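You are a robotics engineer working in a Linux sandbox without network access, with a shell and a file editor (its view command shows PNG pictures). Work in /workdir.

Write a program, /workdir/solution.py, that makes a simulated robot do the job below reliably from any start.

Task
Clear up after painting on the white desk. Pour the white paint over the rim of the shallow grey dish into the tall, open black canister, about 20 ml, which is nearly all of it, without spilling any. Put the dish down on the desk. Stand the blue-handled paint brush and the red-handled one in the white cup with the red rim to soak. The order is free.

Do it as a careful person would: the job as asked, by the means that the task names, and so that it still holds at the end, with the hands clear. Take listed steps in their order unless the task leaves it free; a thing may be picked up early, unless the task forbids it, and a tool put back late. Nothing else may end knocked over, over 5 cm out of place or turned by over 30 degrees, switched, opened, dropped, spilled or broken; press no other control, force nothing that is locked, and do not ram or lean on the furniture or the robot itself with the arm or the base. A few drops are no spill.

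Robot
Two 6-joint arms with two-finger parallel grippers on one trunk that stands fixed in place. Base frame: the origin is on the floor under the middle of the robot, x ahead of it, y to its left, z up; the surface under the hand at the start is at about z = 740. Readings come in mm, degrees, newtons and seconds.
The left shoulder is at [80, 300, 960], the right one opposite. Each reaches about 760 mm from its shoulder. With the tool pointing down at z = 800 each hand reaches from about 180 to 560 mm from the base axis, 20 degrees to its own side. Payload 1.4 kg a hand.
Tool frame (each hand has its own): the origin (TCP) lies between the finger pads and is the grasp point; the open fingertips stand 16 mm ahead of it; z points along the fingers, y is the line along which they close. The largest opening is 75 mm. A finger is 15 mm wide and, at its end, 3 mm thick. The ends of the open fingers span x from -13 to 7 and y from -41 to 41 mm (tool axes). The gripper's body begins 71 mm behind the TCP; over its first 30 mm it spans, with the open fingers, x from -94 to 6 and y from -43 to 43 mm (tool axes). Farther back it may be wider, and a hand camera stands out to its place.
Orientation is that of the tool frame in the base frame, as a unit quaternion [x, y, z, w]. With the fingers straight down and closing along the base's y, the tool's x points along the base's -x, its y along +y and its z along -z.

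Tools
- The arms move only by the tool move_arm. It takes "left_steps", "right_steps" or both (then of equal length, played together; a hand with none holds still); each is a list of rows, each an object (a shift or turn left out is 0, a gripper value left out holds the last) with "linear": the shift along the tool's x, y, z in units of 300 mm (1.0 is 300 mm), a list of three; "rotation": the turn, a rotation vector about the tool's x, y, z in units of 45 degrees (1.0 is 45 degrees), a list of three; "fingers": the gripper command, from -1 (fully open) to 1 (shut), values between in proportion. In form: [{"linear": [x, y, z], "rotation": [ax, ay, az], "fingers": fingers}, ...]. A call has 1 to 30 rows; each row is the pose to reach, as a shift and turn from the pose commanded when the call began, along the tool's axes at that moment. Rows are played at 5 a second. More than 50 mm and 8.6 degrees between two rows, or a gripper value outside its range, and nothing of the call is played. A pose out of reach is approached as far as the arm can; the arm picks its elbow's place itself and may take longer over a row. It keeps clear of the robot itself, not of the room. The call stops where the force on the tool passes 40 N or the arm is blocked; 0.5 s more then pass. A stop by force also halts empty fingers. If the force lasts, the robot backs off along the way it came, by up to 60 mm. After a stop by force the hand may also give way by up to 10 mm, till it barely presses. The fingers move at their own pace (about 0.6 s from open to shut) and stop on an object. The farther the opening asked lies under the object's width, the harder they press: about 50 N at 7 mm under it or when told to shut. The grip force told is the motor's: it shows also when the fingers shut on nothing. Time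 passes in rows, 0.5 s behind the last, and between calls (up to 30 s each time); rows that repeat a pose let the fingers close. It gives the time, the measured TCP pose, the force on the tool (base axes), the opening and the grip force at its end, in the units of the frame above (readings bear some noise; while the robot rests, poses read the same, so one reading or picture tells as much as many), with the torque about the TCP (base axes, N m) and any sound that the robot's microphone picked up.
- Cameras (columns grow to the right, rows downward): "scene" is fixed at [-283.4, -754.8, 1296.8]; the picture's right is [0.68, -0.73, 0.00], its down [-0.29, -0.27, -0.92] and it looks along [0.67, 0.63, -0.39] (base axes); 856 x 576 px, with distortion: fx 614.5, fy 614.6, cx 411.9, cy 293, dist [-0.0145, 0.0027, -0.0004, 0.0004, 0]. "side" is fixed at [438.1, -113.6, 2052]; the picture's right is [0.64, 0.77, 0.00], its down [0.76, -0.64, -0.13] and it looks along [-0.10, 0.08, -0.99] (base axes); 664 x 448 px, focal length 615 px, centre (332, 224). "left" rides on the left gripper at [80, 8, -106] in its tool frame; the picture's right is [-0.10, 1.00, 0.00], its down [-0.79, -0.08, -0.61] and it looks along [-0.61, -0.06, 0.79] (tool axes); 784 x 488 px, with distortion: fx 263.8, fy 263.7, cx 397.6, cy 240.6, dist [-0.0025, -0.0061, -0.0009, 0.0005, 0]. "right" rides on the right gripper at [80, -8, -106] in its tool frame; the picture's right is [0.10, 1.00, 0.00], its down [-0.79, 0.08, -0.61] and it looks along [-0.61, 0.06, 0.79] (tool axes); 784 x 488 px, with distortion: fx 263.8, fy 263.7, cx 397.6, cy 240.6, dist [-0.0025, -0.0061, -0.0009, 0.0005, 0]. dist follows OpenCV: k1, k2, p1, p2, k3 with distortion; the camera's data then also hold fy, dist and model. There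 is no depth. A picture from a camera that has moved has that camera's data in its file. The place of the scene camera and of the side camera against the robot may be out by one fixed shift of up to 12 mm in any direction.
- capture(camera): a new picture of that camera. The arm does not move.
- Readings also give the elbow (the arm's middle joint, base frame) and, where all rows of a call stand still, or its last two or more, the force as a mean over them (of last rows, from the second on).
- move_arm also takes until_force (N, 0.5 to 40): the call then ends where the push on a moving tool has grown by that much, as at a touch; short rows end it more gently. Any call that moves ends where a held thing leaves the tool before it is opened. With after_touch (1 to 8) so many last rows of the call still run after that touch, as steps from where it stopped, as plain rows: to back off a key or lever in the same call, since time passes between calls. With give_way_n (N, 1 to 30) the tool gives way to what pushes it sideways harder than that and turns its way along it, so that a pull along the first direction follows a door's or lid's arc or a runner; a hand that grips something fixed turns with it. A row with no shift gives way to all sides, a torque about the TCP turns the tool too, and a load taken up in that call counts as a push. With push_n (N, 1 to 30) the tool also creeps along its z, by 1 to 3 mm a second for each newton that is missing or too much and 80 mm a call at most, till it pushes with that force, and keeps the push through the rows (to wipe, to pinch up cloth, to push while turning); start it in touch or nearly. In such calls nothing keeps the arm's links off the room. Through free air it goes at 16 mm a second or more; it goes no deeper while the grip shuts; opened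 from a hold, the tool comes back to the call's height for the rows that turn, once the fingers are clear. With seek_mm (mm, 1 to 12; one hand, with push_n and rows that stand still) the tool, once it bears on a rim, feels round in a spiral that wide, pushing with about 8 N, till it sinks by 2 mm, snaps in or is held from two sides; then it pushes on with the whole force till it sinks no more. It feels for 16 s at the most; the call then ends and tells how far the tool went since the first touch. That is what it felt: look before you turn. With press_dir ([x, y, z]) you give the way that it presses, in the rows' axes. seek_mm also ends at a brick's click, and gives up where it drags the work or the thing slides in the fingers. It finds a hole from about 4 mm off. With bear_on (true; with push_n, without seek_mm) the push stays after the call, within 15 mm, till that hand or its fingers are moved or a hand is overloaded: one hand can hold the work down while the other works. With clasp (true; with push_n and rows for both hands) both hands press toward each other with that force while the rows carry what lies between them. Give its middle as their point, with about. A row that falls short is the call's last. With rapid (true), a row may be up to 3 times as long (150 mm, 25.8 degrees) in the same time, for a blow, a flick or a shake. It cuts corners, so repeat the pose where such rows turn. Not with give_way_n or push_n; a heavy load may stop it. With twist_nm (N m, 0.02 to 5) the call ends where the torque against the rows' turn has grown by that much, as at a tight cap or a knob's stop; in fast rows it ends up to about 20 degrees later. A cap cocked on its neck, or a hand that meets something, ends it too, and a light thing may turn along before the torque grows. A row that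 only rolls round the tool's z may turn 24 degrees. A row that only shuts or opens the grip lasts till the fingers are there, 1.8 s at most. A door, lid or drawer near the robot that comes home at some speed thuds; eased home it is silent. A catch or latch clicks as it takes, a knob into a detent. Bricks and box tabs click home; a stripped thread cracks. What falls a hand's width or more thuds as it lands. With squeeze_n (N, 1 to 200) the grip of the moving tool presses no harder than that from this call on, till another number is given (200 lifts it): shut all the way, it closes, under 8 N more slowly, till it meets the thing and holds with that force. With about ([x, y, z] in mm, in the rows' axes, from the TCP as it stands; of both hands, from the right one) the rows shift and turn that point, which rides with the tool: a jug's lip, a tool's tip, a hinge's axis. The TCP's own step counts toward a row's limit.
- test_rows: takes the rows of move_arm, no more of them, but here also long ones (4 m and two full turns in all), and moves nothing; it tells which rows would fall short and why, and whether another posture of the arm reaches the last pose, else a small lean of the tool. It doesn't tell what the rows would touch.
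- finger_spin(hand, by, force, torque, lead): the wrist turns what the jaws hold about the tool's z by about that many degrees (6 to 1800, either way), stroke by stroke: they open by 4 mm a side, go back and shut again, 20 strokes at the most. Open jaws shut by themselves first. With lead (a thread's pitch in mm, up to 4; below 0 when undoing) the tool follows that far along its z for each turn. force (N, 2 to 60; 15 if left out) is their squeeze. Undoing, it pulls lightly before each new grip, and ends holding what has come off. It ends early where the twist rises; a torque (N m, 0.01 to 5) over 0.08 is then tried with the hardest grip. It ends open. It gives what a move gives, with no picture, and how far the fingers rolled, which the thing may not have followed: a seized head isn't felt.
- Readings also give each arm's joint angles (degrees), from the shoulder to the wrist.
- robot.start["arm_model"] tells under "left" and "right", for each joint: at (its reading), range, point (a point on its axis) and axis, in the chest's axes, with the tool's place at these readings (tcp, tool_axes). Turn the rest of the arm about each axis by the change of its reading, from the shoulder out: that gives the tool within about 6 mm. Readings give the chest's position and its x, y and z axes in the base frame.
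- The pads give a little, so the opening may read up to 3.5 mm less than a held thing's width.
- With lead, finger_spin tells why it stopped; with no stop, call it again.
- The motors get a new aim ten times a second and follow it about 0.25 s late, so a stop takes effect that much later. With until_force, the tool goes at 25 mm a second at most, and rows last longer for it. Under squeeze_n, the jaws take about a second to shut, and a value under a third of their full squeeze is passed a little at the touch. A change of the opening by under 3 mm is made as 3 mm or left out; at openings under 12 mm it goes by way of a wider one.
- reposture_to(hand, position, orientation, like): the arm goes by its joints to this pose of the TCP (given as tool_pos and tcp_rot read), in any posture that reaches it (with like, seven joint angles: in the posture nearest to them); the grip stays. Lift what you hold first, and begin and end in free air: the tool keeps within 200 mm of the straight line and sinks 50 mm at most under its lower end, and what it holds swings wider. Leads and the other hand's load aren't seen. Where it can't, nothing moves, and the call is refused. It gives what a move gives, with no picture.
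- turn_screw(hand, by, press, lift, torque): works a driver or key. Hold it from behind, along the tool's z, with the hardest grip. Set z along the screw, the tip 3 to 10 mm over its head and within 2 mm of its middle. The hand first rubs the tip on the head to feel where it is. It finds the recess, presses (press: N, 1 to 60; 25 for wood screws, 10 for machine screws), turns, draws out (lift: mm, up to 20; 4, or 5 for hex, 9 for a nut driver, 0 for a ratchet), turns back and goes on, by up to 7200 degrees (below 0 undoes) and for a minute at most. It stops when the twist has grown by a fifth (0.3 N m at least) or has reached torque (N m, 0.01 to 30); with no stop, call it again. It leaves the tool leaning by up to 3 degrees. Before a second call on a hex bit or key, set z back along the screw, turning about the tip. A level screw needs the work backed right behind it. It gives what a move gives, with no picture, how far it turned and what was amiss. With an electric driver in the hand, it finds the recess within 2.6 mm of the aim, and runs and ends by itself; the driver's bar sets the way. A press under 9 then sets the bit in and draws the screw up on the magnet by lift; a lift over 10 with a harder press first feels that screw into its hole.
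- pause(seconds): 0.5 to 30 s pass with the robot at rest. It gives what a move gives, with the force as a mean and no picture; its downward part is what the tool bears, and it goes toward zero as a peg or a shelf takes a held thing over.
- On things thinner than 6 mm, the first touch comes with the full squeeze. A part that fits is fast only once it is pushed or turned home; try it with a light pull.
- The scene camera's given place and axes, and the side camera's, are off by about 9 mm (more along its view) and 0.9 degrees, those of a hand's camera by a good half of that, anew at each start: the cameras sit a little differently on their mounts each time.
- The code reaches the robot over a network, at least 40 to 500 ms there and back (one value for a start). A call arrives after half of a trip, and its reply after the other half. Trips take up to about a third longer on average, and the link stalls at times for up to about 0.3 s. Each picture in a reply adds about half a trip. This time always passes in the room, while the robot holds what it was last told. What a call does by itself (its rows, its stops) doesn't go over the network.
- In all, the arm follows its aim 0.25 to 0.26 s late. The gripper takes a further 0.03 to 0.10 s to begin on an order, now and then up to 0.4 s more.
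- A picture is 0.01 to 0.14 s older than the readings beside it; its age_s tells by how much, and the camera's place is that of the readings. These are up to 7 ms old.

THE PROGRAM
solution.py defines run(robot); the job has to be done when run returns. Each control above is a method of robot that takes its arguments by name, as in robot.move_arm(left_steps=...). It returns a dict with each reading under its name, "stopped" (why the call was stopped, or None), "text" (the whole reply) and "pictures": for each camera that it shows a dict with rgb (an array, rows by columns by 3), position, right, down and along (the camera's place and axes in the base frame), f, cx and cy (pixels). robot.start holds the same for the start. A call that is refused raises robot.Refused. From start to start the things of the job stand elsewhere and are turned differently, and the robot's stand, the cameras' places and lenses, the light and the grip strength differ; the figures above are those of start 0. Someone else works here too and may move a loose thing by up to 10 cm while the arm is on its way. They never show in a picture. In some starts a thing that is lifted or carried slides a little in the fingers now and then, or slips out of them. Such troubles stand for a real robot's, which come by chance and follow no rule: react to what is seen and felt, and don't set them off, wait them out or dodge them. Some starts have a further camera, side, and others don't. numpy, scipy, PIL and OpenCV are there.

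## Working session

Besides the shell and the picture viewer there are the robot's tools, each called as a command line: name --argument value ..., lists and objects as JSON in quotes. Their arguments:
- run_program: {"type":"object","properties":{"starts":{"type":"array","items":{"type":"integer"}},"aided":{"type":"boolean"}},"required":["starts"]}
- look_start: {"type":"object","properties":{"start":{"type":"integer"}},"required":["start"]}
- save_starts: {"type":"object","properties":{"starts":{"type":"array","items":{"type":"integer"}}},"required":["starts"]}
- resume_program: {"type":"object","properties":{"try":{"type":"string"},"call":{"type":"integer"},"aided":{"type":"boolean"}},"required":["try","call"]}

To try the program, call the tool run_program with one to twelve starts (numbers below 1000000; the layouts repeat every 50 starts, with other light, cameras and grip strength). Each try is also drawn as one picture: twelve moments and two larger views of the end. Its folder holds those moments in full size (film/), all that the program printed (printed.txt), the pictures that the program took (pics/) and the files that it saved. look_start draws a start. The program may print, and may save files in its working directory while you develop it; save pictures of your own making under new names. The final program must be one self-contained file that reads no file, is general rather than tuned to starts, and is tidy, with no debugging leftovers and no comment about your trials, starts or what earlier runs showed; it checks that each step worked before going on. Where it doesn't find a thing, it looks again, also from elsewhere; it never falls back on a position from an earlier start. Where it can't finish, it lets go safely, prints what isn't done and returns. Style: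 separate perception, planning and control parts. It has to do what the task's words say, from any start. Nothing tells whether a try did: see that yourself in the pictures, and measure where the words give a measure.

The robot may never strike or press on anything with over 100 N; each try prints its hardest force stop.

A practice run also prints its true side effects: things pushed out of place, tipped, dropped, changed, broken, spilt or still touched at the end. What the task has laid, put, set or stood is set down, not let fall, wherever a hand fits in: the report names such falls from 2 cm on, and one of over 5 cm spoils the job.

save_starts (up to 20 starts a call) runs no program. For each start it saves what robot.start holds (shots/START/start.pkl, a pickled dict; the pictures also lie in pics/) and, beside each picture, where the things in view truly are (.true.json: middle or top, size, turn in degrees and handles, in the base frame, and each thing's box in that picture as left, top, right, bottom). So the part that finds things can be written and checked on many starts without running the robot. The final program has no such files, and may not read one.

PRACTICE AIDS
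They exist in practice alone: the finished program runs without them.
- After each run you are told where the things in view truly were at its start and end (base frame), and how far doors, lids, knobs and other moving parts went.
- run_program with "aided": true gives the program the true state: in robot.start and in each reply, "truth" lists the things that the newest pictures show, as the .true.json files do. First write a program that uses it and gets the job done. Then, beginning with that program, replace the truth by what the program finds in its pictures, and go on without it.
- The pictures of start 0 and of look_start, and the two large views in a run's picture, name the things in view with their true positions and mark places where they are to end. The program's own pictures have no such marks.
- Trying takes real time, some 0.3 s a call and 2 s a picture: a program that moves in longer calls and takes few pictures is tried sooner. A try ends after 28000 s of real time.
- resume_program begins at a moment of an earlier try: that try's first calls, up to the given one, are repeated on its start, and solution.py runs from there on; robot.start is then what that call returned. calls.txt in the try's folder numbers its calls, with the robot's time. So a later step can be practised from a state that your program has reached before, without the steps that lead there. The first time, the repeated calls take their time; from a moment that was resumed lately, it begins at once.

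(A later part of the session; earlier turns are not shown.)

```bash
cd /workdir && cat src/00_head.py src/10_geometry.py src/15_things.py src/20_camera.py
```

```text
import itertools
from dataclasses import dataclass
from functools import cached_property

import cv2
import numpy as np
from scipy import ndimage
from scipy.optimize import least_squares
from scipy.spatial import cKDTree
from scipy.spatial.transform import Rotation

# ======================================================================================
# Geometry and kinematics (mm and degrees; poses are 4 x 4 matrices in the base frame)
# ======================================================================================

FORWARD, LEFT, UP = np.eye(3)
POINTING_DOWN = np.diag([-1.0, 1.0, -1.0])


def unit(v):
    v = np.asarray(v, float)
    return v / np.maximum(np.linalg.norm(v, axis=-1, keepdims=True), 1e-12)


def dot(a, b):
    return (a * b).sum(-1)


def rotation(vector):
    return Rotation.from_rotvec(vector, degrees=True).as_matrix()


def rotation_vector(matrix):
    return Rotation.from_matrix(matrix).as_rotvec(degrees=True)


def turn(axis, angle):
    return rotation(unit(axis) * angle)


def pose(matrix=np.eye(3), position=(0.0, 0.0, 0.0)):
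    result = np.eye(4)
    result[:3, :3], result[:3, 3] = matrix, position
    return result


def inverse(frame):
    return np.linalg.inv(frame)


def transform(frame, points):
    return np.asarray(points, float) @ frame[:3, :3].T + frame[:3, 3]


def shifted(frame, shift):
    result = np.array(frame, float)
    result[..., :3, 3] += shift
    return result


def heading(angle):
    """Level unit vector at this angle from the base's x axis."""
    a = np.radians(angle)
    return np.stack([np.cos(a), np.sin(a), np.zeros_like(a)], -1)


def bearing(vector):
    return np.degrees(np.arctan2(vector[..., 1], vector[..., 0]))


def attitude(yaw, lean, bank=0.0):
    """Tool orientation: fingers down, leaned ahead by `lean`, banked, then yawed."""
    return turn(UP, yaw) @ turn(FORWARD, bank) @ turn(LEFT, -lean) @ POINTING_DOWN


def distance_between(a, b):
    """Shift and turn between two poses."""
    return (np.linalg.norm(a[:3, 3] - b[:3, 3]),
            np.linalg.norm(rotation_vector(a[:3, :3].T @ b[:3, :3])))


def blend(a, b, shares):
    """Poses at these shares of the straight way from a to b."""
    shares = np.asarray(shares, float)[:, None]
    result = np.tile(np.eye(4), (len(shares), 1, 1))
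    result[:, :3, :3] = a[:3, :3] @ rotation(shares * rotation_vector(a[:3, :3].T @ b[:3, :3]))
    result[:, :3, 3] = a[:3, 3] + shares * (b[:3, 3] - a[:3, 3])
    return result


def densify(waypoints, step=15.0, step_angle=5.0):
    """Closely spaced poses along straight legs through the waypoints."""
    path = [np.array(waypoints[:1])]
    for a, b in zip(waypoints[:-1], waypoints[1:]):
        shift, angle = distance_between(a, b)
        count = max(1, int(np.ceil(max(shift / step, angle / step_angle))))
        path.append(blend(a, b, np.arange(1, count + 1) / count))
    return np.concatenate(path)


class Kinematics:
    """Closed-form model of one arm, with the errors of its readings.

    Angles are: base yaw, shoulder, elbow, wrist pitch, wrist yaw and roll. `errors` holds
    their six offsets, the turn and shift of the camera on its mount, the share of SAG, and
    the error of the TCP's place in the arm's home posture.
    """

    USUAL_ERRORS = np.array([0, 0.3, -2.3, 2.5, 0, 0, 0, 0, 0, 0, 0, 0, 0.8, 7.5, 0, -1])
    ERROR_SPREAD = np.array([0.6, 0.4, 0.7, 3, 1.5, 3, 0.3, 0.3, 0.3, 4, 4, 6, 0.2, 2, 2, 2])
    SAG = np.array([0.0, 0.10, 0.20, 0.34, 0.40, 0.0]) / 100   # degrees per mm of lever
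    HAND_CENTRE = np.array([-44.0, 0.0, -110.0])

    def __init__(self, model, chest):
        used = np.linalg.norm(model["axis"], axis=1) > 0.5
        points = np.array(model["point"])[used] + chest
        axes = unit(np.array(model["axis"])[used])
        home = pose(Rotation.from_matrix(np.array(model["tool_axes"]).T).as_matrix(),
                    np.array(model["tcp"]) + chest)
        wrist = points[5] + axes[5] * dot(points[4] - points[5], axes[5])
        self.base = np.array([points[0, 0], points[0, 1], points[1, 2]])
        self.shoulder_offset = np.linalg.norm((points[1] - points[0])[:2])
        self.links = np.linalg.norm(np.diff([*points[1:4], wrist], axis=0), axis=1)
        self.wrist_in_tool = transform(inverse(home), wrist)
        signs = np.sign([axes[0, 2], 1, 1, 1, -dot(axes[4], home[:3, 0]), dot(axes[5], home[:3, 2])])
        travel = (np.array(model["range"])[used] - np.array(model["at"])[used, None]) * signs[:, None]
        self.home_angles, self.home_position = self.solve(home)[0], home[:3, 3]
        self.limits = np.sort(travel, axis=1) + self.home_angles[:, None]
        self.errors = self.USUAL_ERRORS.copy()

    def solve(self, tool):
        """Angles for tool poses, and by how many mm the arm could stretch further."""
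        x, y, z = np.moveaxis(tool[..., :3, :3], -1, 0)
        reach = tool[..., :3, 3] + tool[..., :3, :3] @ self.wrist_in_tool - self.base
        ahead = heading(bearing(reach))
        pitch = np.arctan2(dot(z, ahead), z[..., 2]) % (2 * np.pi)
        yaw = np.arcsin(np.clip(dot(z, np.cross(UP, ahead)), -1, 1))
        unrolled = ahead * np.cos(pitch)[..., None] - UP * np.sin(pitch)[..., None]
        roll = np.arctan2(-dot(unrolled, y), dot(unrolled, x))
        upper, fore, neck = self.links
        out = dot(reach, ahead) - self.shoulder_offset - neck * np.sin(pitch)
        rise = reach[..., 2] - neck * np.cos(pitch)
        span = np.hypot(out, rise)
        elbow = np.arccos(np.clip((span**2 - upper**2 - fore**2) / (2 * upper * fore), -1, 1))
        shoulder = np.arctan2(out, rise) - np.arctan2(fore * np.sin(elbow), upper + fore * np.cos(elbow))
        angles = [np.radians(bearing(reach)), shoulder, elbow, pitch - shoulder - elbow, yaw, roll]
        return np.degrees(np.stack(angles, -1)), upper + fore - span

    def forward(self, angles):
        """Tool poses, and the places of shoulder, elbow, wrist pitch joint and wrist."""
        ahead = heading(angles[..., 0])
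        across = np.cross(UP, ahead)
        a = np.radians(angles)[..., None]
        joints = [self.base + ahead * self.shoulder_offset]
        pitch = 0.0
        for index, length in enumerate(self.links):
            pitch = pitch + a[..., index + 1, :]
            along = ahead * np.sin(pitch) + UP * np.cos(pitch)
            joints.append(joints[-1] + length * along)
        z = along * np.cos(a[..., 4, :]) + across * np.sin(a[..., 4, :])
        unrolled = ahead * np.cos(pitch) - UP * np.sin(pitch)
        x = unrolled * np.cos(a[..., 5, :]) + np.cross(z, unrolled) * np.sin(a[..., 5, :])
        tool = np.tile(np.eye(4), angles.shape[:-1] + (1, 1))
        tool[..., :3, :3] = np.stack([x, np.cross(z, x), z], -1)
        tool[..., :3, 3] = joints[-1] - tool[..., :3, :3] @ self.wrist_in_tool
        return tool, np.stack(joints, -2)

    def offsets(self, angles, errors):
        """True angles less read angles: fixed offsets and the sag under the hand's weight."""
        tool, joints = self.forward(angles)
        ahead = heading(angles[..., 0])
        levers = (tool[..., :3, 3] + tool[..., :3, :3] @ self.HAND_CENTRE)[..., None, :] - joints
        along = unit(joints[..., 3, :] - joints[..., 2, :])
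        yaw_axis = np.cross(along, np.cross(UP, ahead))
        torques = np.zeros(angles.shape)
        torques[..., 1:4] = dot(levers[..., :3, :], ahead[..., None, :])
        torques[..., 4] = dot(np.cross(levers[..., 3, :], -UP), yaw_axis)
        return errors[:6] + errors[12] * self.SAG * torques

    def base_shift(self, errors):
        at_home = self.forward(self.home_angles + self.offsets(self.home_angles, errors))[0]
        return self.home_position + errors[13:16] - at_home[:3, 3]

    def true_pose(self, read, errors=None):
        errors = self.errors if errors is None else errors
        angles = self.solve(read)[0]
        return shifted(self.forward(angles + self.offsets(angles, errors))[0], self.base_shift(errors))

    def read_angles(self, true):
        """The angles to be read at true tool poses, and the arm's spare stretch."""
        angles, stretch = self.solve(shifted(true, -self.base_shift(self.errors)))
        return angles - self.offsets(angles, self.errors), stretch

    def read_pose(self, true):
        return self.forward(self.read_angles(true)[0])[0]

    def margin(self, true):
        """Room left at true tool poses: the least of joint travel (degrees) and stretch (mm)."""
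        angles, stretch = self.read_angles(true)
        travel = np.minimum(angles - self.limits[:, 0], self.limits[:, 1] - angles)
        return np.minimum(travel.min(-1), stretch)


# ======================================================================================
# What is known beforehand: the sizes of the gripper and of the things of the job
# ======================================================================================

DESK = 740.0
WORK_AREA = np.array([[260.0, -560.0], [860.0, 460.0]])
FULL_OPENING = 75.0
OPEN_FINGERTIPS = np.array([[5.8, -39.1, 9.5], [5.8, 39.1, 9.5]])


def corners(xs, ys, zs):
    return np.array(list(itertools.product(xs, ys, zs)), float)


def gripper_parts(opening):
    """Convex parts that enclose what a hand's camera sees of its own gripper (tool frame)."""
    parts = [np.vstack([corners((-94, 10), (-47, 47), (-60, -100)), corners((-10,), (-40, 40), (-112,))])]
    for side in (-1, 1):
        pad = side * opening / 2
        parts.append(np.vstack([corners((-9, 8), (pad, pad + 4 * side), (13,)),
                                corners((-88, 10), (pad, pad + 28 * side), (-60, -72))]))
    return parts


def hand_spheres(opening):
    """Rows of (x, y, z, radius) that enclose a hand and its camera; the fingertips come first."""
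    rows = [(2, side * (opening / 2 + 1), 7, 8) for side in (-1, 1)]
    rows += [(x, y, -79, 23) for x in (-77, -43, -9) for y in (-28, 0, 28)]
    rows += [(-44, 0, z, 36) for z in (-115, -145, -175)]
    rows += [(10, 0, -128, 11), (32, 0, -128, 11), (54, 0, -128, 11), (88, -6, -120, 19), (88, 6, -120, 19)]
    for side in (-1, 1):
        rows += [(x, side * (opening / 2 + out), z, radius) for x, out, z, radius in
                 ((-8, 4, -12, 11), (-5, 7, -32, 13), (-28, 7, -32, 13), (-8, 11, -54, 17),
                  (-38, 11, -54, 17), (-66, 11, -60, 17))]
    return np.array(rows, float)


def darkness(colour):
    return 1 - np.minimum(colour.mean(-1), 1.05)


def blackness(colour):
    return np.clip(1.25 - 2.2 * colour.max(-1), 0, 1)


def redness(colour):
    red, green, blue = np.moveaxis(colour, -1, 0)
    return np.maximum(red - np.maximum(green, blue) - 1.5 * np.maximum(green - blue, 0), 0) / (red + 0.15)


def blueness(colour):
    red, green, blue = np.moveaxis(colour, -1, 0)
    return np.maximum(blue - red - 0.5 * np.maximum(green - 0.8 * blue, 0), 0) / (blue + 0.15)


@dataclass(frozen=True)
class Vessel:
    """A round vessel whose wall, from the height `band` up, stands out by its `tint`.

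    `tinted` and `plain` are level rings (height, inner radius, outer radius) in which any
    picture of the standing vessel shows that tint, or doesn't.
    """

    name: str
    foot_radius: float
    radius: float
    height: float
    band: float
    tint: object
    contrast: float
    tinted: tuple
    plain: tuple

    def ring(self, height, count=48):
        radius = np.interp(height, (0, self.height), (self.foot_radius, self.radius))
        return radius * heading(np.arange(count) * 360 / count) + height * UP


DISH = Vessel("dish", 46.5, 49.3, 17.0, 0.0, darkness, 0.08,
              tinted=((13, 43, 51),), plain=((13, 0, 34), (13, 56, 64)))
CANISTER = Vessel("canister", 44.5, 44.5, 160.0, 0.0, blackness, 0.2,
                  tinted=((5, 0, 40), (80, 0, 40), (155, 0, 40)), plain=((0, 50, 62),))
CUP = Vessel("cup", 29.0, 39.0, 85.0, 76.0, redness, 0.1,
             tinted=((82, 33, 41),), plain=((82, 0, 25), (82, 47, 55)))
LID = Vessel("lid", 50.0, 50.0, 22.0, 0.0, blackness, 0.2,
             tinted=((20, 0, 44),), plain=((20, 58, 66),))

DISH_RIM = (46.8, 49.8)     # inner and outer radius
DISH_FLOOR = 4.5
CUP_FLOOR = 6.0
BRUSH_LENGTH = 178.0
HANDLE_LENGTH = 136.0
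BRUSH_RADIUS = 3.7
BRUSH_TINTS = {"blue brush": blueness, "red brush": redness}


# ======================================================================================
# Perception: pictures and self-calibration
# ======================================================================================

def mount_error(errors):
    return pose(rotation(errors[6:9]), errors[9:12])


def level_grid(area, step, height):
    """Points of a level grid over an area ([[x, y], [x, y]]), indexed by x, then y."""
    xs, ys = (np.arange(low, high + step / 2, step) for low, high in np.transpose(area))
    return np.stack(np.broadcast_arrays(xs[:, None], ys[None, :], height), -1)


def read_pixels(image, pixels):
    rows = np.float32(pixels).reshape(-1, pixels.shape[-2], 2)
    values = cv2.remap(image, rows, None, cv2.INTER_LINEAR, borderValue=(np.nan,) * 3)
    return values.reshape(pixels.shape[:-1] + image.shape[2:])


class Picture:
    """A picture of a hand camera. Its poses follow the arm's current calibration."""

    def __init__(self, data, kinematics, mount, opening):
        self.rgb = data["rgb"]
        self.kinematics, self.mount, self.opening = kinematics, mount, opening
        self.read_tool = self.stated_pose(data) @ inverse(mount)
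        self.matrix = np.array([[data["f"], 0, data["cx"]],
                                [0, data.get("fy", data["f"]), data["cy"]], [0, 0, 1.0]])
        self.distortion = np.array(data.get("dist", np.zeros(5)), float)
        self.refresh()

    @staticmethod
    def stated_pose(data):
        axes = np.array([data["right"], data["down"], data["along"]], float).T
        return pose(Rotation.from_matrix(axes).as_matrix(), data["position"])

    def refresh(self):
        self.tool = self.kinematics.true_pose(self.read_tool)
        self.camera = self.tool @ self.mount @ mount_error(self.kinematics.errors)
        self.eye = self.camera[:3, 3]
        for name in ("hidden", "tone"):
            self.__dict__.pop(name, None)

    def normalised(self, pixels):
        """Rays through pixels in the camera's axes, with z = 1."""
        pixels = np.asarray(pixels, float).reshape(-1, 1, 2)
        flat = cv2.undistortPoints(pixels, self.matrix, self.distortion).reshape(-1, 2)
        return np.column_stack([flat, np.ones(len(flat))])

    def project(self, points):
        """Pixels of base-frame points; those behind or far beside the camera land far outside."""
        local = (np.asarray(points, float) - self.eye) @ self.camera[:3, :3]
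        depth = np.maximum(local[..., 2], 1.0)
        x, y = local[..., 0] / depth, local[..., 1] / depth
        k1, k2, p1, p2, k3 = self.distortion
        r2 = np.minimum(x * x + y * y, 4.0)
        gain = 1 + r2 * (k1 + r2 * (k2 + r2 * k3))
        bent = np.stack([x * gain + 2 * p1 * x * y + p2 * (r2 + 2 * x * x),
                         y * gain + 2 * p2 * x * y + p1 * (r2 + 2 * y * y)], -1)
        pixels = bent * np.diag(self.matrix)[:2] + self.matrix[:2, 2]
        return np.where(((local[..., 2] > 1) & (r2 < 4))[..., None], pixels, -1000.0)

    @cached_property
    def hidden(self):
        """Mask of the pixels that the camera's own gripper covers."""
        mask = np.zeros(self.rgb.shape[:2], np.uint8)
        for part in gripper_parts(self.opening):
            pixels = self.project(transform(self.tool, part))
            cv2.fillConvexPoly(mask, cv2.convexHull(np.int32(pixels[pixels[:, 0] > -999])), 1)
        return cv2.dilate(mask, np.ones((5, 5), np.uint8)) > 0

    @cached_property
    def tone(self):
        """Colours as shares of the desk's white; NaN where the gripper is in the way."""
        colours = cv2.GaussianBlur(self.rgb.astype(np.float32), (0, 0), 0.6)
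        colours[self.hidden] = np.nan
        desk = read_pixels(colours, self.project(level_grid(WORK_AREA, 10.0, DESK))).reshape(-1, 3)
        if np.isfinite(desk[:, 0]).sum() < 50:
            desk = colours[::4, ::4].reshape(-1, 3)
        desk = desk[np.isfinite(desk[:, 0])]
        low, high = np.percentile(desk.sum(1), (65, 92))
        return colours / np.median(desk[(desk.sum(1) >= low) & (desk.sum(1) <= high)], axis=0)

    def sample(self, points):
        """Tones seen at base-frame points; NaN where they are out of view."""
        return read_pixels(self.tone, self.project(points))


def find_features(picture):
    """Rays and descriptors of a picture's keypoints, apart from those near the gripper."""
    grey = cv2.cvtColor(picture.rgb, cv2.COLOR_RGB2GRAY)
    grey = np.clip(grey * (200.0 / np.percentile(grey, 95)), 0, 255).astype(np.uint8)
    detector = cv2.SIFT_create(nfeatures=1500, contrastThreshold=0.02, enable_precise_upscale=True)
    points, descriptors = detector.detectAndCompute(
        grey, cv2.erode(np.uint8(~picture.hidden), np.ones((15, 15), np.uint8)))
    if len(points) < 2:
        return np.zeros((2, 3)), np.zeros((2, 128), np.float32)
    return picture.normalised([p.pt for p in points]), np.sqrt(descriptors / descriptors.sum(1, keepdims=True))


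def match_features(first, second, most=70):
    """Pairs of rays to the keypoints that two pictures share."""
    likeness = first[1] @ second[1].T
    best = likeness.argmax(1)
    gaps = np.maximum(1 + np.partition(-likeness, 1, axis=1)[:, :2], 0)
    sure = np.flatnonzero((gaps[:, 0] < 0.62 * gaps[:, 1]) & (likeness.argmax(0)[best] == np.arange(len(best))))
    if len(sure) > most:
        sure = sure[np.linspace(0, len(sure) - 1, most).astype(int)]
    return np.column_stack([first[0][sure], second[0][best[sure]]])


def find_fingertips(pictures):
    """Rays to the two open fingertips: the ends of what is dark in all of one hand's pictures."""
    lightest = np.max([cv2.GaussianBlur(p.rgb.mean(2), (0, 0), 0.6) for p in pictures], 0)
    tips = []
    for column, row in pictures[0].project(transform(pictures[0].tool, OPEN_FINGERTIPS)).astype(int):
        window = cv2.resize(lightest[row - 35:row + 35, column - 35:column + 35], None, fx=4, fy=4)
        labels = ndimage.label(window < np.percentile(window, (3, 60)).mean())[0]
        if not labels[-1].any():
            return None
        rows, columns = np.nonzero(labels == np.bincount(labels[-1][labels[-1] > 0]).argmax())
        tips.append([(columns[rows < rows.min() + 8].mean() + 0.5) / 4 + column - 35.5, rows.min() / 4 + row - 35.5])
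    return pictures[0].normalised(tips)


def soften(values, scale):
    """Residuals whose squares grow only slowly beyond `scale`."""
    return np.sign(values) * np.sqrt(np.log1p((values / scale) ** 2))


class Calibration:
    """Finds the errors of both arms from what their pictures have in common.

    Matched rays must meet, those that meet near the desk must meet on it, and the fingertips
    must show where the gripper has them.
    """

    def __init__(self, models, mounts):
        self.models, self.mounts = models, mounts
        self.pictures, self.features, self.fingertips = [], [], {}
        self.matches = np.zeros((0, 8))

    def add(self, picture):
        features = find_features(picture)
        for index, earlier in enumerate(self.features):
            rays = match_features(earlier, features)
            pair = np.tile([index, len(self.pictures)], (len(rays), 1))
            self.matches = np.vstack([self.matches, np.column_stack([pair, rays])])
        self.pictures.append(picture)
        self.features.append(features)

    def cameras(self, errors):
        cameras = np.zeros((len(self.pictures), 4, 4))
        read = np.array([picture.read_tool for picture in self.pictures])
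        for model, mount, own in zip(self.models, self.mounts, errors):
            mine = np.array([picture.kinematics is model for picture in self.pictures])
            cameras[mine] = model.true_pose(read[mine], own) @ mount @ mount_error(own)
        return cameras

    def meet(self, errors, matches):
        """For each match: the rays' miss (px), where they meet and that height's mm per px."""
        cameras, focal = self.cameras(errors), self.pictures[0].matrix[0, 0]
        a, b = cameras[matches[:, 0].astype(int)], cameras[matches[:, 1].astype(int)]
        u = unit(np.einsum("nij,nj->ni", a[:, :3, :3], matches[:, 2:5]))
        v = unit(np.einsum("nij,nj->ni", b[:, :3, :3], matches[:, 5:8]))
        baseline = b[:, :3, 3] - a[:, :3, 3]
        along, normal = unit(baseline), np.cross(u, v)
        spread = np.sqrt(np.maximum(2 - dot(along, u) ** 2 - dot(along, v) ** 2, 1e-6))
        sine2 = np.maximum(dot(normal, normal), 1e-9)
        depth = dot(np.cross(baseline, v), normal) / sine2
        return (focal * dot(along, normal) / spread, a[:, :3, 3] + depth[:, None] * u,
                0.3 + 1.4 * np.abs(depth * u[:, 2]) / (focal * np.sqrt(sine2)))

    def priors(self, errors):
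        parts = [((errors - Kinematics.USUAL_ERRORS) / Kinematics.ERROR_SPREAD).ravel()]
        for model, mount, own in zip(self.models, self.mounts, errors):
            if self.fingertips.get(model) is not None:
                tips = transform(inverse(mount @ mount_error(own)), OPEN_FINGERTIPS)
                miss = (tips[:, :2] / tips[:, 2:] - self.fingertips[model][:, :2]).ravel()
                parts.append(4 * soften(miss, 0.012))
        return np.concatenate(parts)

    def fit(self, errors, tolerance, desk_band=0.0):
        miss, points, slack = self.meet(errors, self.matches)
        near = np.abs(miss) < 5 * tolerance
        on_desk = ((np.abs(points[:, 2] - DESK) < desk_band) & (slack < 5))[near]

        def residuals(flat):
            trial = flat.reshape(errors.shape)
            miss, points, slack = self.meet(trial, self.matches[near])
            heights = (points[on_desk, 2] - DESK) / slack[on_desk]
            return np.r_[0.5 * soften(miss, tolerance), 0.5 * soften(heights, tolerance), self.priors(trial)]

        return least_squares(residuals, errors.ravel(), x_scale=np.tile(Kinematics.ERROR_SPREAD, len(errors)),
                             max_nfev=10, ftol=1e-4).x.reshape(errors.shape)

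    def solve(self, stages):
        """Fits in stages of (tolerance, desk band), sets the errors; tells how many matches agree."""
        errors = np.array([model.errors for model in self.models])
        for tolerance, desk_band in stages:
            errors = self.fit(errors, tolerance, desk_band)
        for model, own in zip(self.models, errors):
            model.errors = own
        for picture in self.pictures:
            picture.refresh()
        return int((np.abs(self.meet(errors, self.matches)[0]) < 1).sum())

    def solve_afresh(self):
        for model in self.models:
            self.fingertips[model] = find_fingertips(
                [p for p in self.pictures if p.kinematics is model and p.opening > FULL_OPENING - 2])
        return self.solve([(12.0, 0.0), (4.0, 0.0), (1.5, 0.0), (1.0, 12.0), (0.5, 4.0)])

    def landmarks(self):
        """The points in the room where matched rays meet well."""
        miss, points, slack = self.meet(np.array([model.errors for model in self.models]), self.matches)
        return points[(np.abs(miss) < 1.2) & (slack < 9)]

    def refine(self, picture):
        self.add(picture)
        return self.solve([(1.5, 5.0), (0.5, 4.0)])
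```

```bash
cd /workdir && cat src/30_finders.py
```

```text
# ======================================================================================
# Perception: finding the things in calibrated pictures
# ======================================================================================

def area_around(point, reach):
    return np.array([point[:2] - reach, point[:2] + reach])


def mean_of_seen(layers, least=1):
    """Mean over the first axis that skips NaN; NaN where fewer than `least` layers have a value."""
    count = np.isfinite(layers).sum(0)
    return np.where(count >= least, np.nansum(layers, 0) / np.maximum(count, 1), np.nan)


def mean_under(values, kernel):
    """Mean under a sliding kernel; NaN where most of it lies on what isn't seen."""
    seen, total = (cv2.filter2D(np.float32(layer), -1, np.float32(kernel), borderType=cv2.BORDER_CONSTANT)
                   for layer in (np.isfinite(values), np.nan_to_num(values)))
    return np.where(seen > 0.45 * kernel.sum(), total / np.maximum(seen, 1e-3), np.nan)


def peaks(score, count, spacing):
    """Indices of the highest local maxima that lie above zero."""
    score = np.nan_to_num(score)
    found = np.argwhere((score == ndimage.maximum_filter(score, spacing)) & (score > 0))
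    return [tuple(index) for index in found[np.argsort(-score[tuple(found.T)])[:count]]]


def vessel_likeness(vessel, picture, area, step):
    radii = step * np.hypot(*np.ogrid[-24:25, -24:25])
    levels = {height: vessel.tint(picture.sample(level_grid(area, step, DESK + height)))
              for height, _, _ in vessel.tinted + vessel.plain}
    tinted, plain = ([mean_under(levels[height], (radii >= inner) & (radii < outer))
                      for height, inner, outer in zones] for zones in (vessel.tinted, vessel.plain))
    return np.min(tinted, 0) - np.max(plain, 0)


def silhouette(vessel, frame, eye, count=64):
    """Evenly spread points (vessel frame) on the outline of its tinted wall, seen from `eye`."""
    points = np.vstack([vessel.ring(vessel.band), vessel.ring(vessel.height)])
    rays = points - transform(inverse(frame), eye)
    axes = Rotation.align_vectors([rays.mean(0)], [UP])[0].as_matrix()
    flat = (rays @ axes)[:, :2] / np.maximum(rays @ axes[:, 2:], 1.0)
    hull = cv2.convexHull(np.float32(1000 * flat), returnPoints=False).ravel()
    loop = points[np.r_[hull, hull[0]]]
    run = np.r_[0, np.cumsum(np.linalg.norm(np.diff(loop, axis=0), axis=1))]
    stations = np.linspace(0, run[-1], count, endpoint=False)
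    return np.column_stack([np.interp(stations, run, loop[:, k]) for k in range(3)])


def outline_edges(vessel, frame, picture, reach):
    """Looks across the expected outline for the step in tint.

    Gives the outline points that show one, their edge pixels and normals, and the number of
    outline points in view.
    """
    points = silhouette(vessel, frame, picture.eye)
    pixels = picture.project(transform(frame, points))
    tangents = np.roll(pixels, -1, 0) - np.roll(pixels, 1, 0)
    normals = unit(tangents[:, ::-1] * (1, -1))
    offsets = np.arange(-reach - 1.0, reach + 1.1, 0.5)
    across = vessel.tint(read_pixels(picture.tone, pixels[:, None] + offsets[:, None] * normals[:, None]))
    steps, offsets = across[:, :-4] - across[:, 4:], offsets[2:-2]
    seen = np.isfinite(steps[:, len(offsets) // 2]) & (np.abs(tangents).max(1) < 300)
    steps = np.nan_to_num(steps)
    best = (steps * np.exp(-0.5 * (offsets / reach) ** 2)).argmax(1)
    weights = np.maximum(steps, 1e-6) ** 2 * (np.abs(offsets - offsets[best, None]) < 1.1)
    edges = pixels + normals * (weights @ offsets / weights.sum(1))[:, None]
    sharp = seen & (steps[np.arange(len(best)), best] > vessel.contrast)
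    return points[sharp], edges[sharp], normals[sharp], seen.sum()


def fit_outline(vessel, pictures, place, spread, reaches=(8, 5, 3)):
    """Moves a vessel till its outline lies on the pictures' edges.

    `place(change, picture)` is its pose after a change that is expected within `spread`. Gives
    the change and, for each picture, how many outline points agree and how many are in view.
    """
    def misses(change):
        return [dot(picture.project(transform(place(change, picture), points)) - edges, normals)
                for picture, (points, edges, normals, _) in zip(pictures, found)]

    change = np.zeros(len(spread))
    for reach in reaches:
        found = [outline_edges(vessel, place(change, picture), picture, reach) for picture in pictures]
        change = least_squares(lambda trial: np.concatenate(misses(trial) + [trial / spread]), change,
                               loss="cauchy", f_scale=reach / 4, max_nfev=8).x
    return (change, np.array([(np.abs(miss) < 1.6).sum() for miss in misses(change)]),
            np.array([entry[3] for entry in found]))


def fit_vessel(vessel, pictures, guess):
    """The middle of the foot of a vessel that stands near a guess, and the share of outline seen."""
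    change, agreeing, in_view = fit_outline(
        vessel, pictures, lambda shift, _: pose(position=guess + np.r_[shift, 0]), np.array([20.0, 20.0]))
    return guess + np.r_[change, 0], agreeing.sum() / max(in_view.sum(), 40, 16 * len(pictures))


def find_vessel(vessel, pictures, area, guess=None):
    """The middle of the standing vessel's foot, or None."""
    step, margin = 3.0, np.array([[-66.0], [66.0]])
    score = mean_of_seen([vessel_likeness(vessel, picture, area + margin, step) for picture in pictures],
                         least=len(pictures) / 5)
    grid = level_grid(area + margin, step, DESK)
    guesses = [grid[index] for index in peaks(score, 4, 13)] + ([] if guess is None else [guess])
    place, support = max((fit_vessel(vessel, pictures, guess) for guess in guesses),
                         key=lambda fit: fit[1], default=(None, 0))
    return place if support > 0.45 else None


@dataclass
class Brush:
    """A brush as a line: the tip of its bristles and the direction that they point in."""

    tip: np.ndarray
    direction: np.ndarray

    def at(self, distance):
        """Points at these distances from the tip."""
        return self.tip - np.multiply.outer(distance, self.direction)

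    def seen_from(self, frame):
        return Brush(transform(inverse(frame), self.tip), self.direction @ frame[:3, :3])


def thin_marks(tint, pictures, points, width):
    """How far the tint stands out at points of a grid, in streaks no wider than `width` cells."""
    layers = np.array([tint(picture.sample(points)) for picture in pictures], np.float32)
    for layer in layers:
        layer -= cv2.morphologyEx(np.nan_to_num(layer), cv2.MORPH_OPEN, np.ones(width, np.uint8))
    return mean_of_seen(np.minimum(layers, 0.45), least=len(pictures) / 6)


def trace_handle(tint, pictures, plane, middle, direction):
    """Follows a handle that lies near this line of a plane; gives the brush and the share seen."""
    along, aside = np.arange(-130.0, 131.0), np.arange(-10.0, 10.1, 0.5)
    for _ in range(3):
        across = np.cross(plane[:3, 2], direction)
        strip = middle + along[:, None, None] * direction + aside[:, None] * across
        marks = thin_marks(tint, pictures, strip, (1, 33))
        seen, marks = np.isfinite(marks[:, len(aside) // 2]), np.nan_to_num(marks)
        mass = np.maximum(marks - 0.06, 0).sum(1)
        tinted = seen * (np.clip(mass / 0.5, 0, 2) - 1)
        centre = along[np.argmax(np.convolve(tinted, np.ones(int(HANDLE_LENGTH) + 1), "same"))]
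        used = (np.abs(along - centre) < HANDLE_LENGTH / 2) & (tinted > 0)
        if used.sum() < 40:
            return None, 0.0
        offsets = np.maximum(marks[used] - 0.06, 0) @ aside / mass[used]
        slope, offset = np.polyfit(along[used] - centre, offsets, 1)
        middle, direction = middle + centre * direction + offset * across, unit(direction + slope * across)
    along = along - centre
    head = np.nan_to_num(thin_marks(darkness, pictures, strip, (1, 33))[:, np.abs(aside) < 3]).mean(1)
    beyond = (np.abs(along) > HANDLE_LENGTH / 2 + 4) & (np.abs(along) < BRUSH_LENGTH - HANDLE_LENGTH / 2 - 4)
    taper = np.polyfit(along[used], np.log(mass[used]), 1)[0] * HANDLE_LENGTH
    direction = direction * np.sign(taper + 20 * np.mean(head[beyond] * np.sign(along[beyond])))
    brush = Brush(middle + (BRUSH_LENGTH - HANDLE_LENGTH / 2) * direction, direction)
    return brush, (marks[used].max(1) > 0.2).sum() / HANDLE_LENGTH


def find_brush(tint, pictures, plane, area):
    """The brush with a handle of this tint that lies in a plane, within an area of it; or None."""
    step = 2.0
    grid = transform(plane, level_grid(area, step, 0.0))
    marks = thin_marks(tint, pictures, grid, (9, 9))
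    cells = step * np.stack(np.mgrid[-35:36, -35:36], -1)
    lines = heading(np.arange(0, 180, 3.0))
    scores = np.nan_to_num([mean_under(marks, (np.abs(cells @ line[:2]) < HANDLE_LENGTH / 2)
                                       & (np.abs(cells @ np.cross(UP, line)[:2]) < 2.5)) for line in lines])
    for index in peaks(scores.max(0) - 0.07, 3, 25):
        direction = plane[:3, :3] @ lines[scores[(slice(None), *index)].argmax()]
        brush, share = trace_handle(tint, pictures, plane, grid[index], direction)
        if share > 0.6:
            return brush
    return None


def find_clutter(landmarks):
    """Posts (x, y, radius, top) that stand for whatever else rises from the desk."""
    points = landmarks[(landmarks[:, 2] > DESK + 15) & (landmarks[:, 2] < DESK + 220)
                       & (np.abs(landmarks[:, :2] - WORK_AREA.mean(0)) < np.ptp(WORK_AREA, axis=0) * 0.65).all(1)]
    for reach, least in ((8, 2), (30, 9)):
        if len(points):
            points = points[cKDTree(points).query_ball_point(points, reach, return_length=True) >= least]
    posts = np.zeros((0, 4))
    for x, y, z in points[np.argsort(-points[:, 2])]:
        if not (np.hypot(posts[:, 0] - x, posts[:, 1] - y) < 14).any():
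            posts = np.vstack([posts, (x, y, 26.0, z + 36)])
    return posts
```

```bash
cd /workdir && cat src/35_held.py src/40_planning.py src/45_pour_plan.py
```

```text
# ======================================================================================
# Perception: things in the hand and in the cup
# ======================================================================================

def best_change(score, spread, rounds=7, count=2400, kept=40):
    """The change within about `spread` with the highest score, by ever finer sampling."""
    random = np.random.default_rng(0)
    best = np.zeros((1, len(spread)))
    for level in range(rounds):
        jitter = np.multiply(spread, 0.55**level) * random.standard_normal((count, len(spread)))
        trials = np.vstack([best, best[random.integers(len(best), size=count)] + jitter])
        scores = np.nan_to_num(score(trials), nan=-1.0)
        best = trials[np.argsort(-scores)[:kept]]
    return best[0], scores.max()


def changed(points, pivot, changes):
    """Points after each change: a turn (rotation vector) about the pivot, then a shift."""
    return (points - pivot) @ np.swapaxes(rotation(changes[:, :3]), 1, 2) + pivot + changes[:, None, 3:]


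def find_held_dish(picture, grip):
    """The tool's pose in the frame of the dish that it holds about as in `grip`, or None."""
    frame = picture.tool @ inverse(grip)
    around = heading(np.arange(0, 360, 7.5))
    facing = dot(around, transform(inverse(frame), picture.eye) - DISH.foot_radius * around) > 15
    rings = ((around, DISH_RIM[1], DISH.height), (around, DISH_RIM[0], DISH.height),
             (around[facing], DISH.foot_radius, 0.0))
    points = np.vstack([radius * ring + height * UP for ring, radius, height in rings])
    ahead = points + np.cross(UP, unit(points * (1, 1, 0)))
    shades = np.log(picture.tone + 0.1)
    slopes = [cv2.Sobel(shades, -1, *order, scale=1 / 8) for order in ((1, 0), (0, 1))]
    pivot = grip[:3, 3]
    spread = np.array([3.0, 9.0, 4.0, 1.0, 1.0, 3.5])

    def score(changes):
        pixels, next_pixels = (picture.project(transform(frame, changed(p, pivot, changes))) for p in (points, ahead))
        tx, ty = np.moveaxis(unit(next_pixels - pixels)[..., None], 2, 0)
        gx, gy = (read_pixels(slope, pixels) for slope in slopes)
        across, along = (np.abs(slope).mean(-1) for slope in (gx * ty - gy * tx, gx * tx + gy * ty))
        edges = np.nan_to_num(np.maximum(across - 2 * along, 0))
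        return (edges / (edges + 0.02)).mean(1) - 0.004 * dot(changes / spread, changes / spread)

    change, support = best_change(score, spread)
    moved = pose(rotation(change[:3]), changed(np.zeros((1, 3)), pivot, change[None])[0, 0])
    return inverse(moved) @ grip if support > 0.3 else None


def paint_left(picture, grip):
    """The ml of paint in the steeply tilted dish, from the size of the white pool at its lip."""
    frame = picture.tool @ inverse(grip)
    axis = frame[:3, 2]
    rim = transform(frame, DISH.height * UP)
    lip = rim - DISH_RIM[0] * unit(UP - axis * axis[2])
    surface = level_grid(area_around(lip, 60), 1.0, lip[2] + 1).reshape(-1, 3)
    sights = picture.eye - surface
    at_rim = surface + sights * ((rim - surface) @ axis / (sights @ axis))[:, None]
    seen = np.linalg.norm(at_rim - rim, axis=1) < DISH_RIM[0] - 1
    light = picture.sample(surface[seen]).mean(-1)
    floor, white = np.nanpercentile(picture.sample(transform(frame, DISH.ring(DISH_FLOOR) * (0.4, 0.4, 1))), 50), np.nanmax(light)
    area = np.sum(light > max(1.15 * floor, (floor + white) / 2))
    return 0.00013 * area**1.5


def streaks(tint, picture):
    """How far the tint stands out in a picture in narrow streaks, from 0 to 1."""
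    layer = np.float32(tint(picture.tone))
    return np.clip((layer - cv2.morphologyEx(np.nan_to_num(layer), cv2.MORPH_OPEN, np.ones((21, 21), np.uint8))) / 0.3, 0, 1)


def find_standing_brush(tint, pictures, cup):
    """The brush with a handle of this tint that stands in the cup, bristles down; or None."""
    layers = [streaks(tint, picture) for picture in pictures]
    stations = np.linspace(105, BRUSH_LENGTH - 5, 14)[:, None]

    def lines(changes):
        tips, mouths = (np.column_stack([part, np.full(len(part), height)]) for part, height in
                        ((changes[:, :2], CUP_FLOOR), (changes[:, 2:], CUP.height)))
        return cup + tips, unit(tips - mouths)

    def score(changes):
        tips, directions = lines(changes)
        points = tips[:, None] - stations * directions[:, None]
        shares = []
        for layer, picture in zip(layers, pictures):
            pixels = picture.project(points)
            length = np.linalg.norm(pixels[:, -1] - pixels[:, 0], axis=1)
            shares.append(np.nan_to_num(read_pixels(layer, pixels)).mean(1) * np.minimum(length / 45, 1))
        inside = (np.hypot(*changes[:, :2].T) < CUP.foot_radius + 2) & (np.hypot(*changes[:, 2:].T) < CUP.radius)
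        return inside * np.mean(shares, 0)

    change, support = best_change(score, (16.0, 16.0, 24.0, 24.0), count=6000)
    return Brush(*(part[0] for part in lines(change[None]))) if support > 0.55 else None


def find_held_brush(tint, picture, tool):
    """The brush (tool frame) that another hand's picture shows in the fingers, or None."""
    plane = tool @ pose(turn(FORWARD, 90))
    brush = find_brush(tint, [picture], plane, np.array([[-110.0, -110.0], [150.0, 150.0]]))
    return None if brush is None else brush.seen_from(tool)


# ======================================================================================
# Planning: free space, routes and viewpoints
# ======================================================================================

class Trouble(Exception):
    """A step can't be planned or didn't work as planned."""


NO_SPHERES = np.zeros((0, 4))
ARM_GAP = 45.0
CRUISE = DESK + 200.0


def spheres_at(points, radius):
    return np.concatenate([points, np.full(points.shape[:-1] + (1,), radius)], -1)


def gaps_to_posts(spheres, posts):
    """Distance of each sphere from the nearest upright post (x, y, radius, top)."""
    aside = np.hypot(spheres[..., None, 0] - posts[:, 0], spheres[..., None, 1] - posts[:, 1]) - posts[:, 2]
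    above = spheres[..., None, 2] - posts[:, 3]
    gaps = np.where((aside > 0) & (above > 0), np.hypot(aside, above), np.maximum(aside, above))
    return gaps.min(-1, initial=1e3) - spheres[..., 3]


def gaps_to_spheres(spheres, others):
    squares = (dot(spheres[..., :3], spheres[..., :3])[..., None] + dot(others[:, :3], others[:, :3])
               - 2 * spheres[..., :3] @ others[:, :3].T)
    return (np.sqrt(np.maximum(squares, 0)) - others[:, 3]).min(-1, initial=1e3) - spheres[..., 3]


def arm_spheres(kinematics, tools, opening, load=NO_SPHERES):
    """For each tool pose: spheres round the load, the hand, the wrist and the arm's links."""
    local = np.vstack([load, hand_spheres(opening)])
    hand = local[:, :3] @ np.swapaxes(tools[:, :3, :3], 1, 2) + tools[:, None, :3, 3]
    angles = kinematics.solve(tools)[0]
    shoulder, elbow, knuckle, wrist = np.moveaxis(kinematics.forward(angles)[1], 1, 0)
    motor = wrist + 55 * np.cross(unit(wrist - knuckle), np.cross(UP, heading(angles[:, 0])))
    links = [wrist, motor] + [a + share * (b - a) for a, b in ((knuckle, elbow), (elbow, shoulder))
                              for share in (0.0, 0.2, 0.4, 0.6, 0.8)]
    radii = np.r_[local[:, 3], np.full(len(links), 40.0)]
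    centres = np.concatenate([hand, np.stack(links, 1)], 1)
    return np.concatenate([centres, np.broadcast_to(radii[:, None], (len(tools), len(radii), 1))], 2)


class Room:
    """Where the things on the desk were last seen."""

    def __init__(self):
        self.clutter = np.zeros((0, 4))
        self.places = {}
        self.lying = {}
        self.standing = {}

    def posts(self, without=()):
        rows = [(*place[:2], vessel.radius, DESK + vessel.height)
                for vessel, place in self.places.items() if vessel not in without]
        return np.vstack([self.clutter, *rows])

    def brush_spheres(self):
        return np.vstack([NO_SPHERES] + [spheres_at(brush.at(np.arange(80, BRUSH_LENGTH + 1, 7.0)), 5.0)
                                         for brush in self.standing.values()])


class Space:
    """The room as one arm meets it with a given opening and load, beside the other arm."""

    def __init__(self, kinematics, room, opening, load=NO_SPHERES, without=(), other_arm=NO_SPHERES):
        self.kinematics, self.opening, self.load, self.other_arm = kinematics, opening, load, other_arm
        self.posts, self.brushes = room.posts(without), room.brush_spheres()

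    def freedom(self, tools):
        """At each tool pose, the mm left to the nearest thing, to the other arm or to a limit."""
        tools = np.array(tools)
        result = 2 * self.kinematics.margin(tools.reshape(-1, 4, 4))
        within = result > -20
        spheres = arm_spheres(self.kinematics, tools.reshape(-1, 4, 4)[within], self.opening, self.load)
        body = spheres[:, len(self.load) + 2:]
        result[within] = np.min([result[within],
                                 gaps_to_posts(spheres, self.posts).min(1),
                                 gaps_to_spheres(spheres, self.brushes).min(1),
                                 gaps_to_spheres(spheres, self.other_arm).min(1) - ARM_GAP,
                                 (body[..., 2] - body[..., 3]).min(1) - DESK], 0)
        return result.reshape(tools.shape[:-2])

    def swing(self, start, goal):
        """Poses along the way on which all joints turn evenly."""
        first, last = self.kinematics.solve(np.array([start, goal]))[0]
        shares = np.linspace(0, 1, 2 + int(np.abs(last - first).max() / 2.5))
        path = self.kinematics.forward(first + shares[:, None] * (last - first))[0]
        return np.array([start, *path[1:-1], goal])

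    def route(self, start, goal, level=False):
        """A free path: up, across and down. With `level` the tool crosses on a straight line.

        Long ways lead at the cruising height if they can, over all that may be moved about.
        """
        def lifted(tool, height, draw):
            back = -draw * heading(bearing(tool[:3, 3] - self.kinematics.base))
            return shifted(tool, max(height - tool[2, 3], 0) * (UP + back))

        ends = self.freedom([start, goal])
        best, best_spare = None, -12.0
        heights = min(start[2, 3], goal[2, 3]) + np.arange(0, 330, 35)
        if np.hypot(*(goal - start)[:2, 3]) > 40:
            heights = sorted(heights, key=lambda height: max(height - CRUISE, 2 * (CRUISE - height)))
        for height, draw in itertools.product(heights, (0.0, 0.5, 1.2)):
            a, b = (lifted(end, height, draw) for end in (start, goal))
            across = densify([a, b]) if level else self.swing(a, b)
            path = np.concatenate([densify([start, a])[:-1], across, densify([b, goal])[1:]])
            needed = np.min([np.full(len(path), 22.0)] + [
                room + 0.15 * np.linalg.norm(path[:, :3, 3] - end[:3, 3], axis=1)
                for room, end in zip(ends, (start, goal))], 0)
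            limits = 2 * self.kinematics.margin(path)
            freedom = self.freedom(path)
            spare = np.where(freedom >= limits, freedom - np.minimum(needed, 3), freedom - needed).min()
            if spare > -2:
                return path
            if spare > best_spare and freedom.min() > min(4, *ends):
                best, best_spare = path, spare
        if best is None:
            raise Trouble("there is no free way for the arm")
        return best


def plan_views(space, sample, targets, liking):
    """Tool poses from which the hand's camera sees the target points, the best first.

    `sample` is any picture of that camera at the present opening; `liking` rates eye points.
    """
    outward = np.sign(space.kinematics.base[1])
    turns = [attitude(-outward * yaw, lean) for yaw in range(-30, 101, 26) for lean in (5, 25, 45, 65)]
    spots = corners(range(280, 581, 60), outward * np.arange(-80, 401, 60), (900, 955, 1010, 1065))
    tools = np.array([pose(matrix, spot) for matrix in turns for spot in spots])
    tools = tools[space.kinematics.margin(tools) > 8]
    eyes = (tools @ sample.mount)[:, :3, 3]
    local = (targets - tools[:, None, :3, 3]) @ tools[:, :3, :3]
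    open_view = cv2.erode(np.float32(~sample.hidden), np.ones((31, 31)), borderValue=0)
    visible = read_pixels(open_view, sample.project(transform(sample.tool, local))) > 0.5
    sights = eyes - targets.mean(0)
    rating = liking(eyes) - np.abs(np.linalg.norm(sights, axis=1) - 240) / 100 - 6 * np.abs(unit(sights)[:, 2] - 0.55)
    chosen = np.argsort(-8 * visible.mean(1) - rating)[:500]
    chosen = chosen[space.freedom(tools[chosen]) > 25][:120]
    rays = spheres_at(targets[:, None] + np.linspace(0.1, 0.9, 12)[:, None]
                      * (eyes[chosen, None, None] - targets[:, None]), 0.0)
    clear = np.minimum(gaps_to_posts(rays, space.posts), gaps_to_spheres(rays, space.other_arm)).min(2) > 0
    return tools[chosen[np.argsort(-8 * (visible[chosen] & clear).mean(1) - rating[chosen])]]


# ======================================================================================
# Planning: the dish
# ======================================================================================

DISH_OPENING = 20.0
DISH_PINCH = np.array([3.0, 0.0, 11.0])     # the point between the pads that meets the wall
PINCH_HEIGHT = 13.0
WALL_FLARE = 5.0
HOVER = 55.0
FULL_TILT = 75.0
RIM_GAP = 13.0


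def dish_grip(side, lean):
    """Tool pose in the dish's frame for a pinch on the wall at its left (1) or right (-1)."""
    matrix = attitude(0, lean, -side * WALL_FLARE)
    return pose(matrix, np.array([0, side * (DISH.radius - 2), PINCH_HEIGHT]) - matrix @ DISH_PINCH)


def dish_spheres(grip):
    points = np.vstack([(DISH.radius - 8) * heading(np.arange(0, 360, 15)), 18 * heading(np.arange(0, 360, 72))])
    return spheres_at(transform(inverse(grip), points + UP * DISH.height / 2), 9.5)


@dataclass
class Pour:
    """A way to pour: the level dish's yaw, and the bearing of its lip in its own frame."""

    yaw: float
    lip: float

    def dish_at(self, canister, tilt):
        """Pose of the dish at a tilt, with its lip just over the canister's mouth."""
        towards = heading(self.yaw + self.lip)
        matrix = turn(np.cross(UP, towards), tilt) @ turn(UP, self.yaw)
        height = CANISTER.height + RIM_GAP + DISH.height * np.cos(np.radians(tilt))
        lip = DISH.radius * heading(self.lip) + DISH.height * UP
        return pose(matrix, canister - 4 * towards + height * UP - matrix @ lip)

    def tools(self, canister, grip, tilts):
        return np.array([self.dish_at(canister, tilt) @ grip for tilt in tilts])


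def plan_pour(space, canister, grip):
    """The best way to pour with this grip, and its merit."""
    opposite = bearing(-transform(grip, DISH_PINCH))
    ahead = bearing(canister - space.kinematics.base)
    ways = [Pour(ahead + yaw, opposite + lip) for yaw in range(-75, 76, 15) for lip in range(-45, 46, 15)]
    freedom = space.freedom([way.tools(canister, grip, np.linspace(0, FULL_TILT, 5)) for way in ways]).min(1)
    merit = np.minimum(freedom, 30) - [abs(way.lip - opposite) / 8 + abs(way.yaw - ahead) / 30 for way in ways]
    merit[freedom < 3] -= 100
    return ways[merit.argmax()], merit.max()


def plan_dish_stand(space, place, grip):
    """The best pose of the standing dish for this grip (its yaw is free), and its merit."""
    yaws = np.arange(-100, 101, 10)
    stands = [pose(turn(UP, bearing(place - space.kinematics.base) + yaw), place) for yaw in yaws]
    freedom = space.freedom([[shifted(stand @ grip, lift * UP) for lift in (0, 30, 70, 120, 180)]
                             for stand in stands]).min(1)
    merit = np.minimum(freedom, 18) - np.abs(yaws) / 25
    merit[freedom < 5] -= 100
    return stands[merit.argmax()], merit.max()


def plan_dish_pick(kinematics, room):
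    """The grip with which an arm can best both lift the dish and pour: (merit, grip, stand)."""
    options = []
    for side, lean in itertools.product((1, -1), (10, 20, 30, 38, 45)):
        grip = dish_grip(side, lean)
        stand, lifting = plan_dish_stand(Space(kinematics, room, DISH_OPENING, without=(DISH,)),
                                         room.places[DISH], grip)
        pouring = plan_pour(Space(kinematics, room, 3.0, without=(DISH,)), room.places[CANISTER], grip)[1]
        options.append((lifting + pouring - abs(lean - 25) / 10, grip, stand))
    return max(options, key=lambda option: option[0])
```

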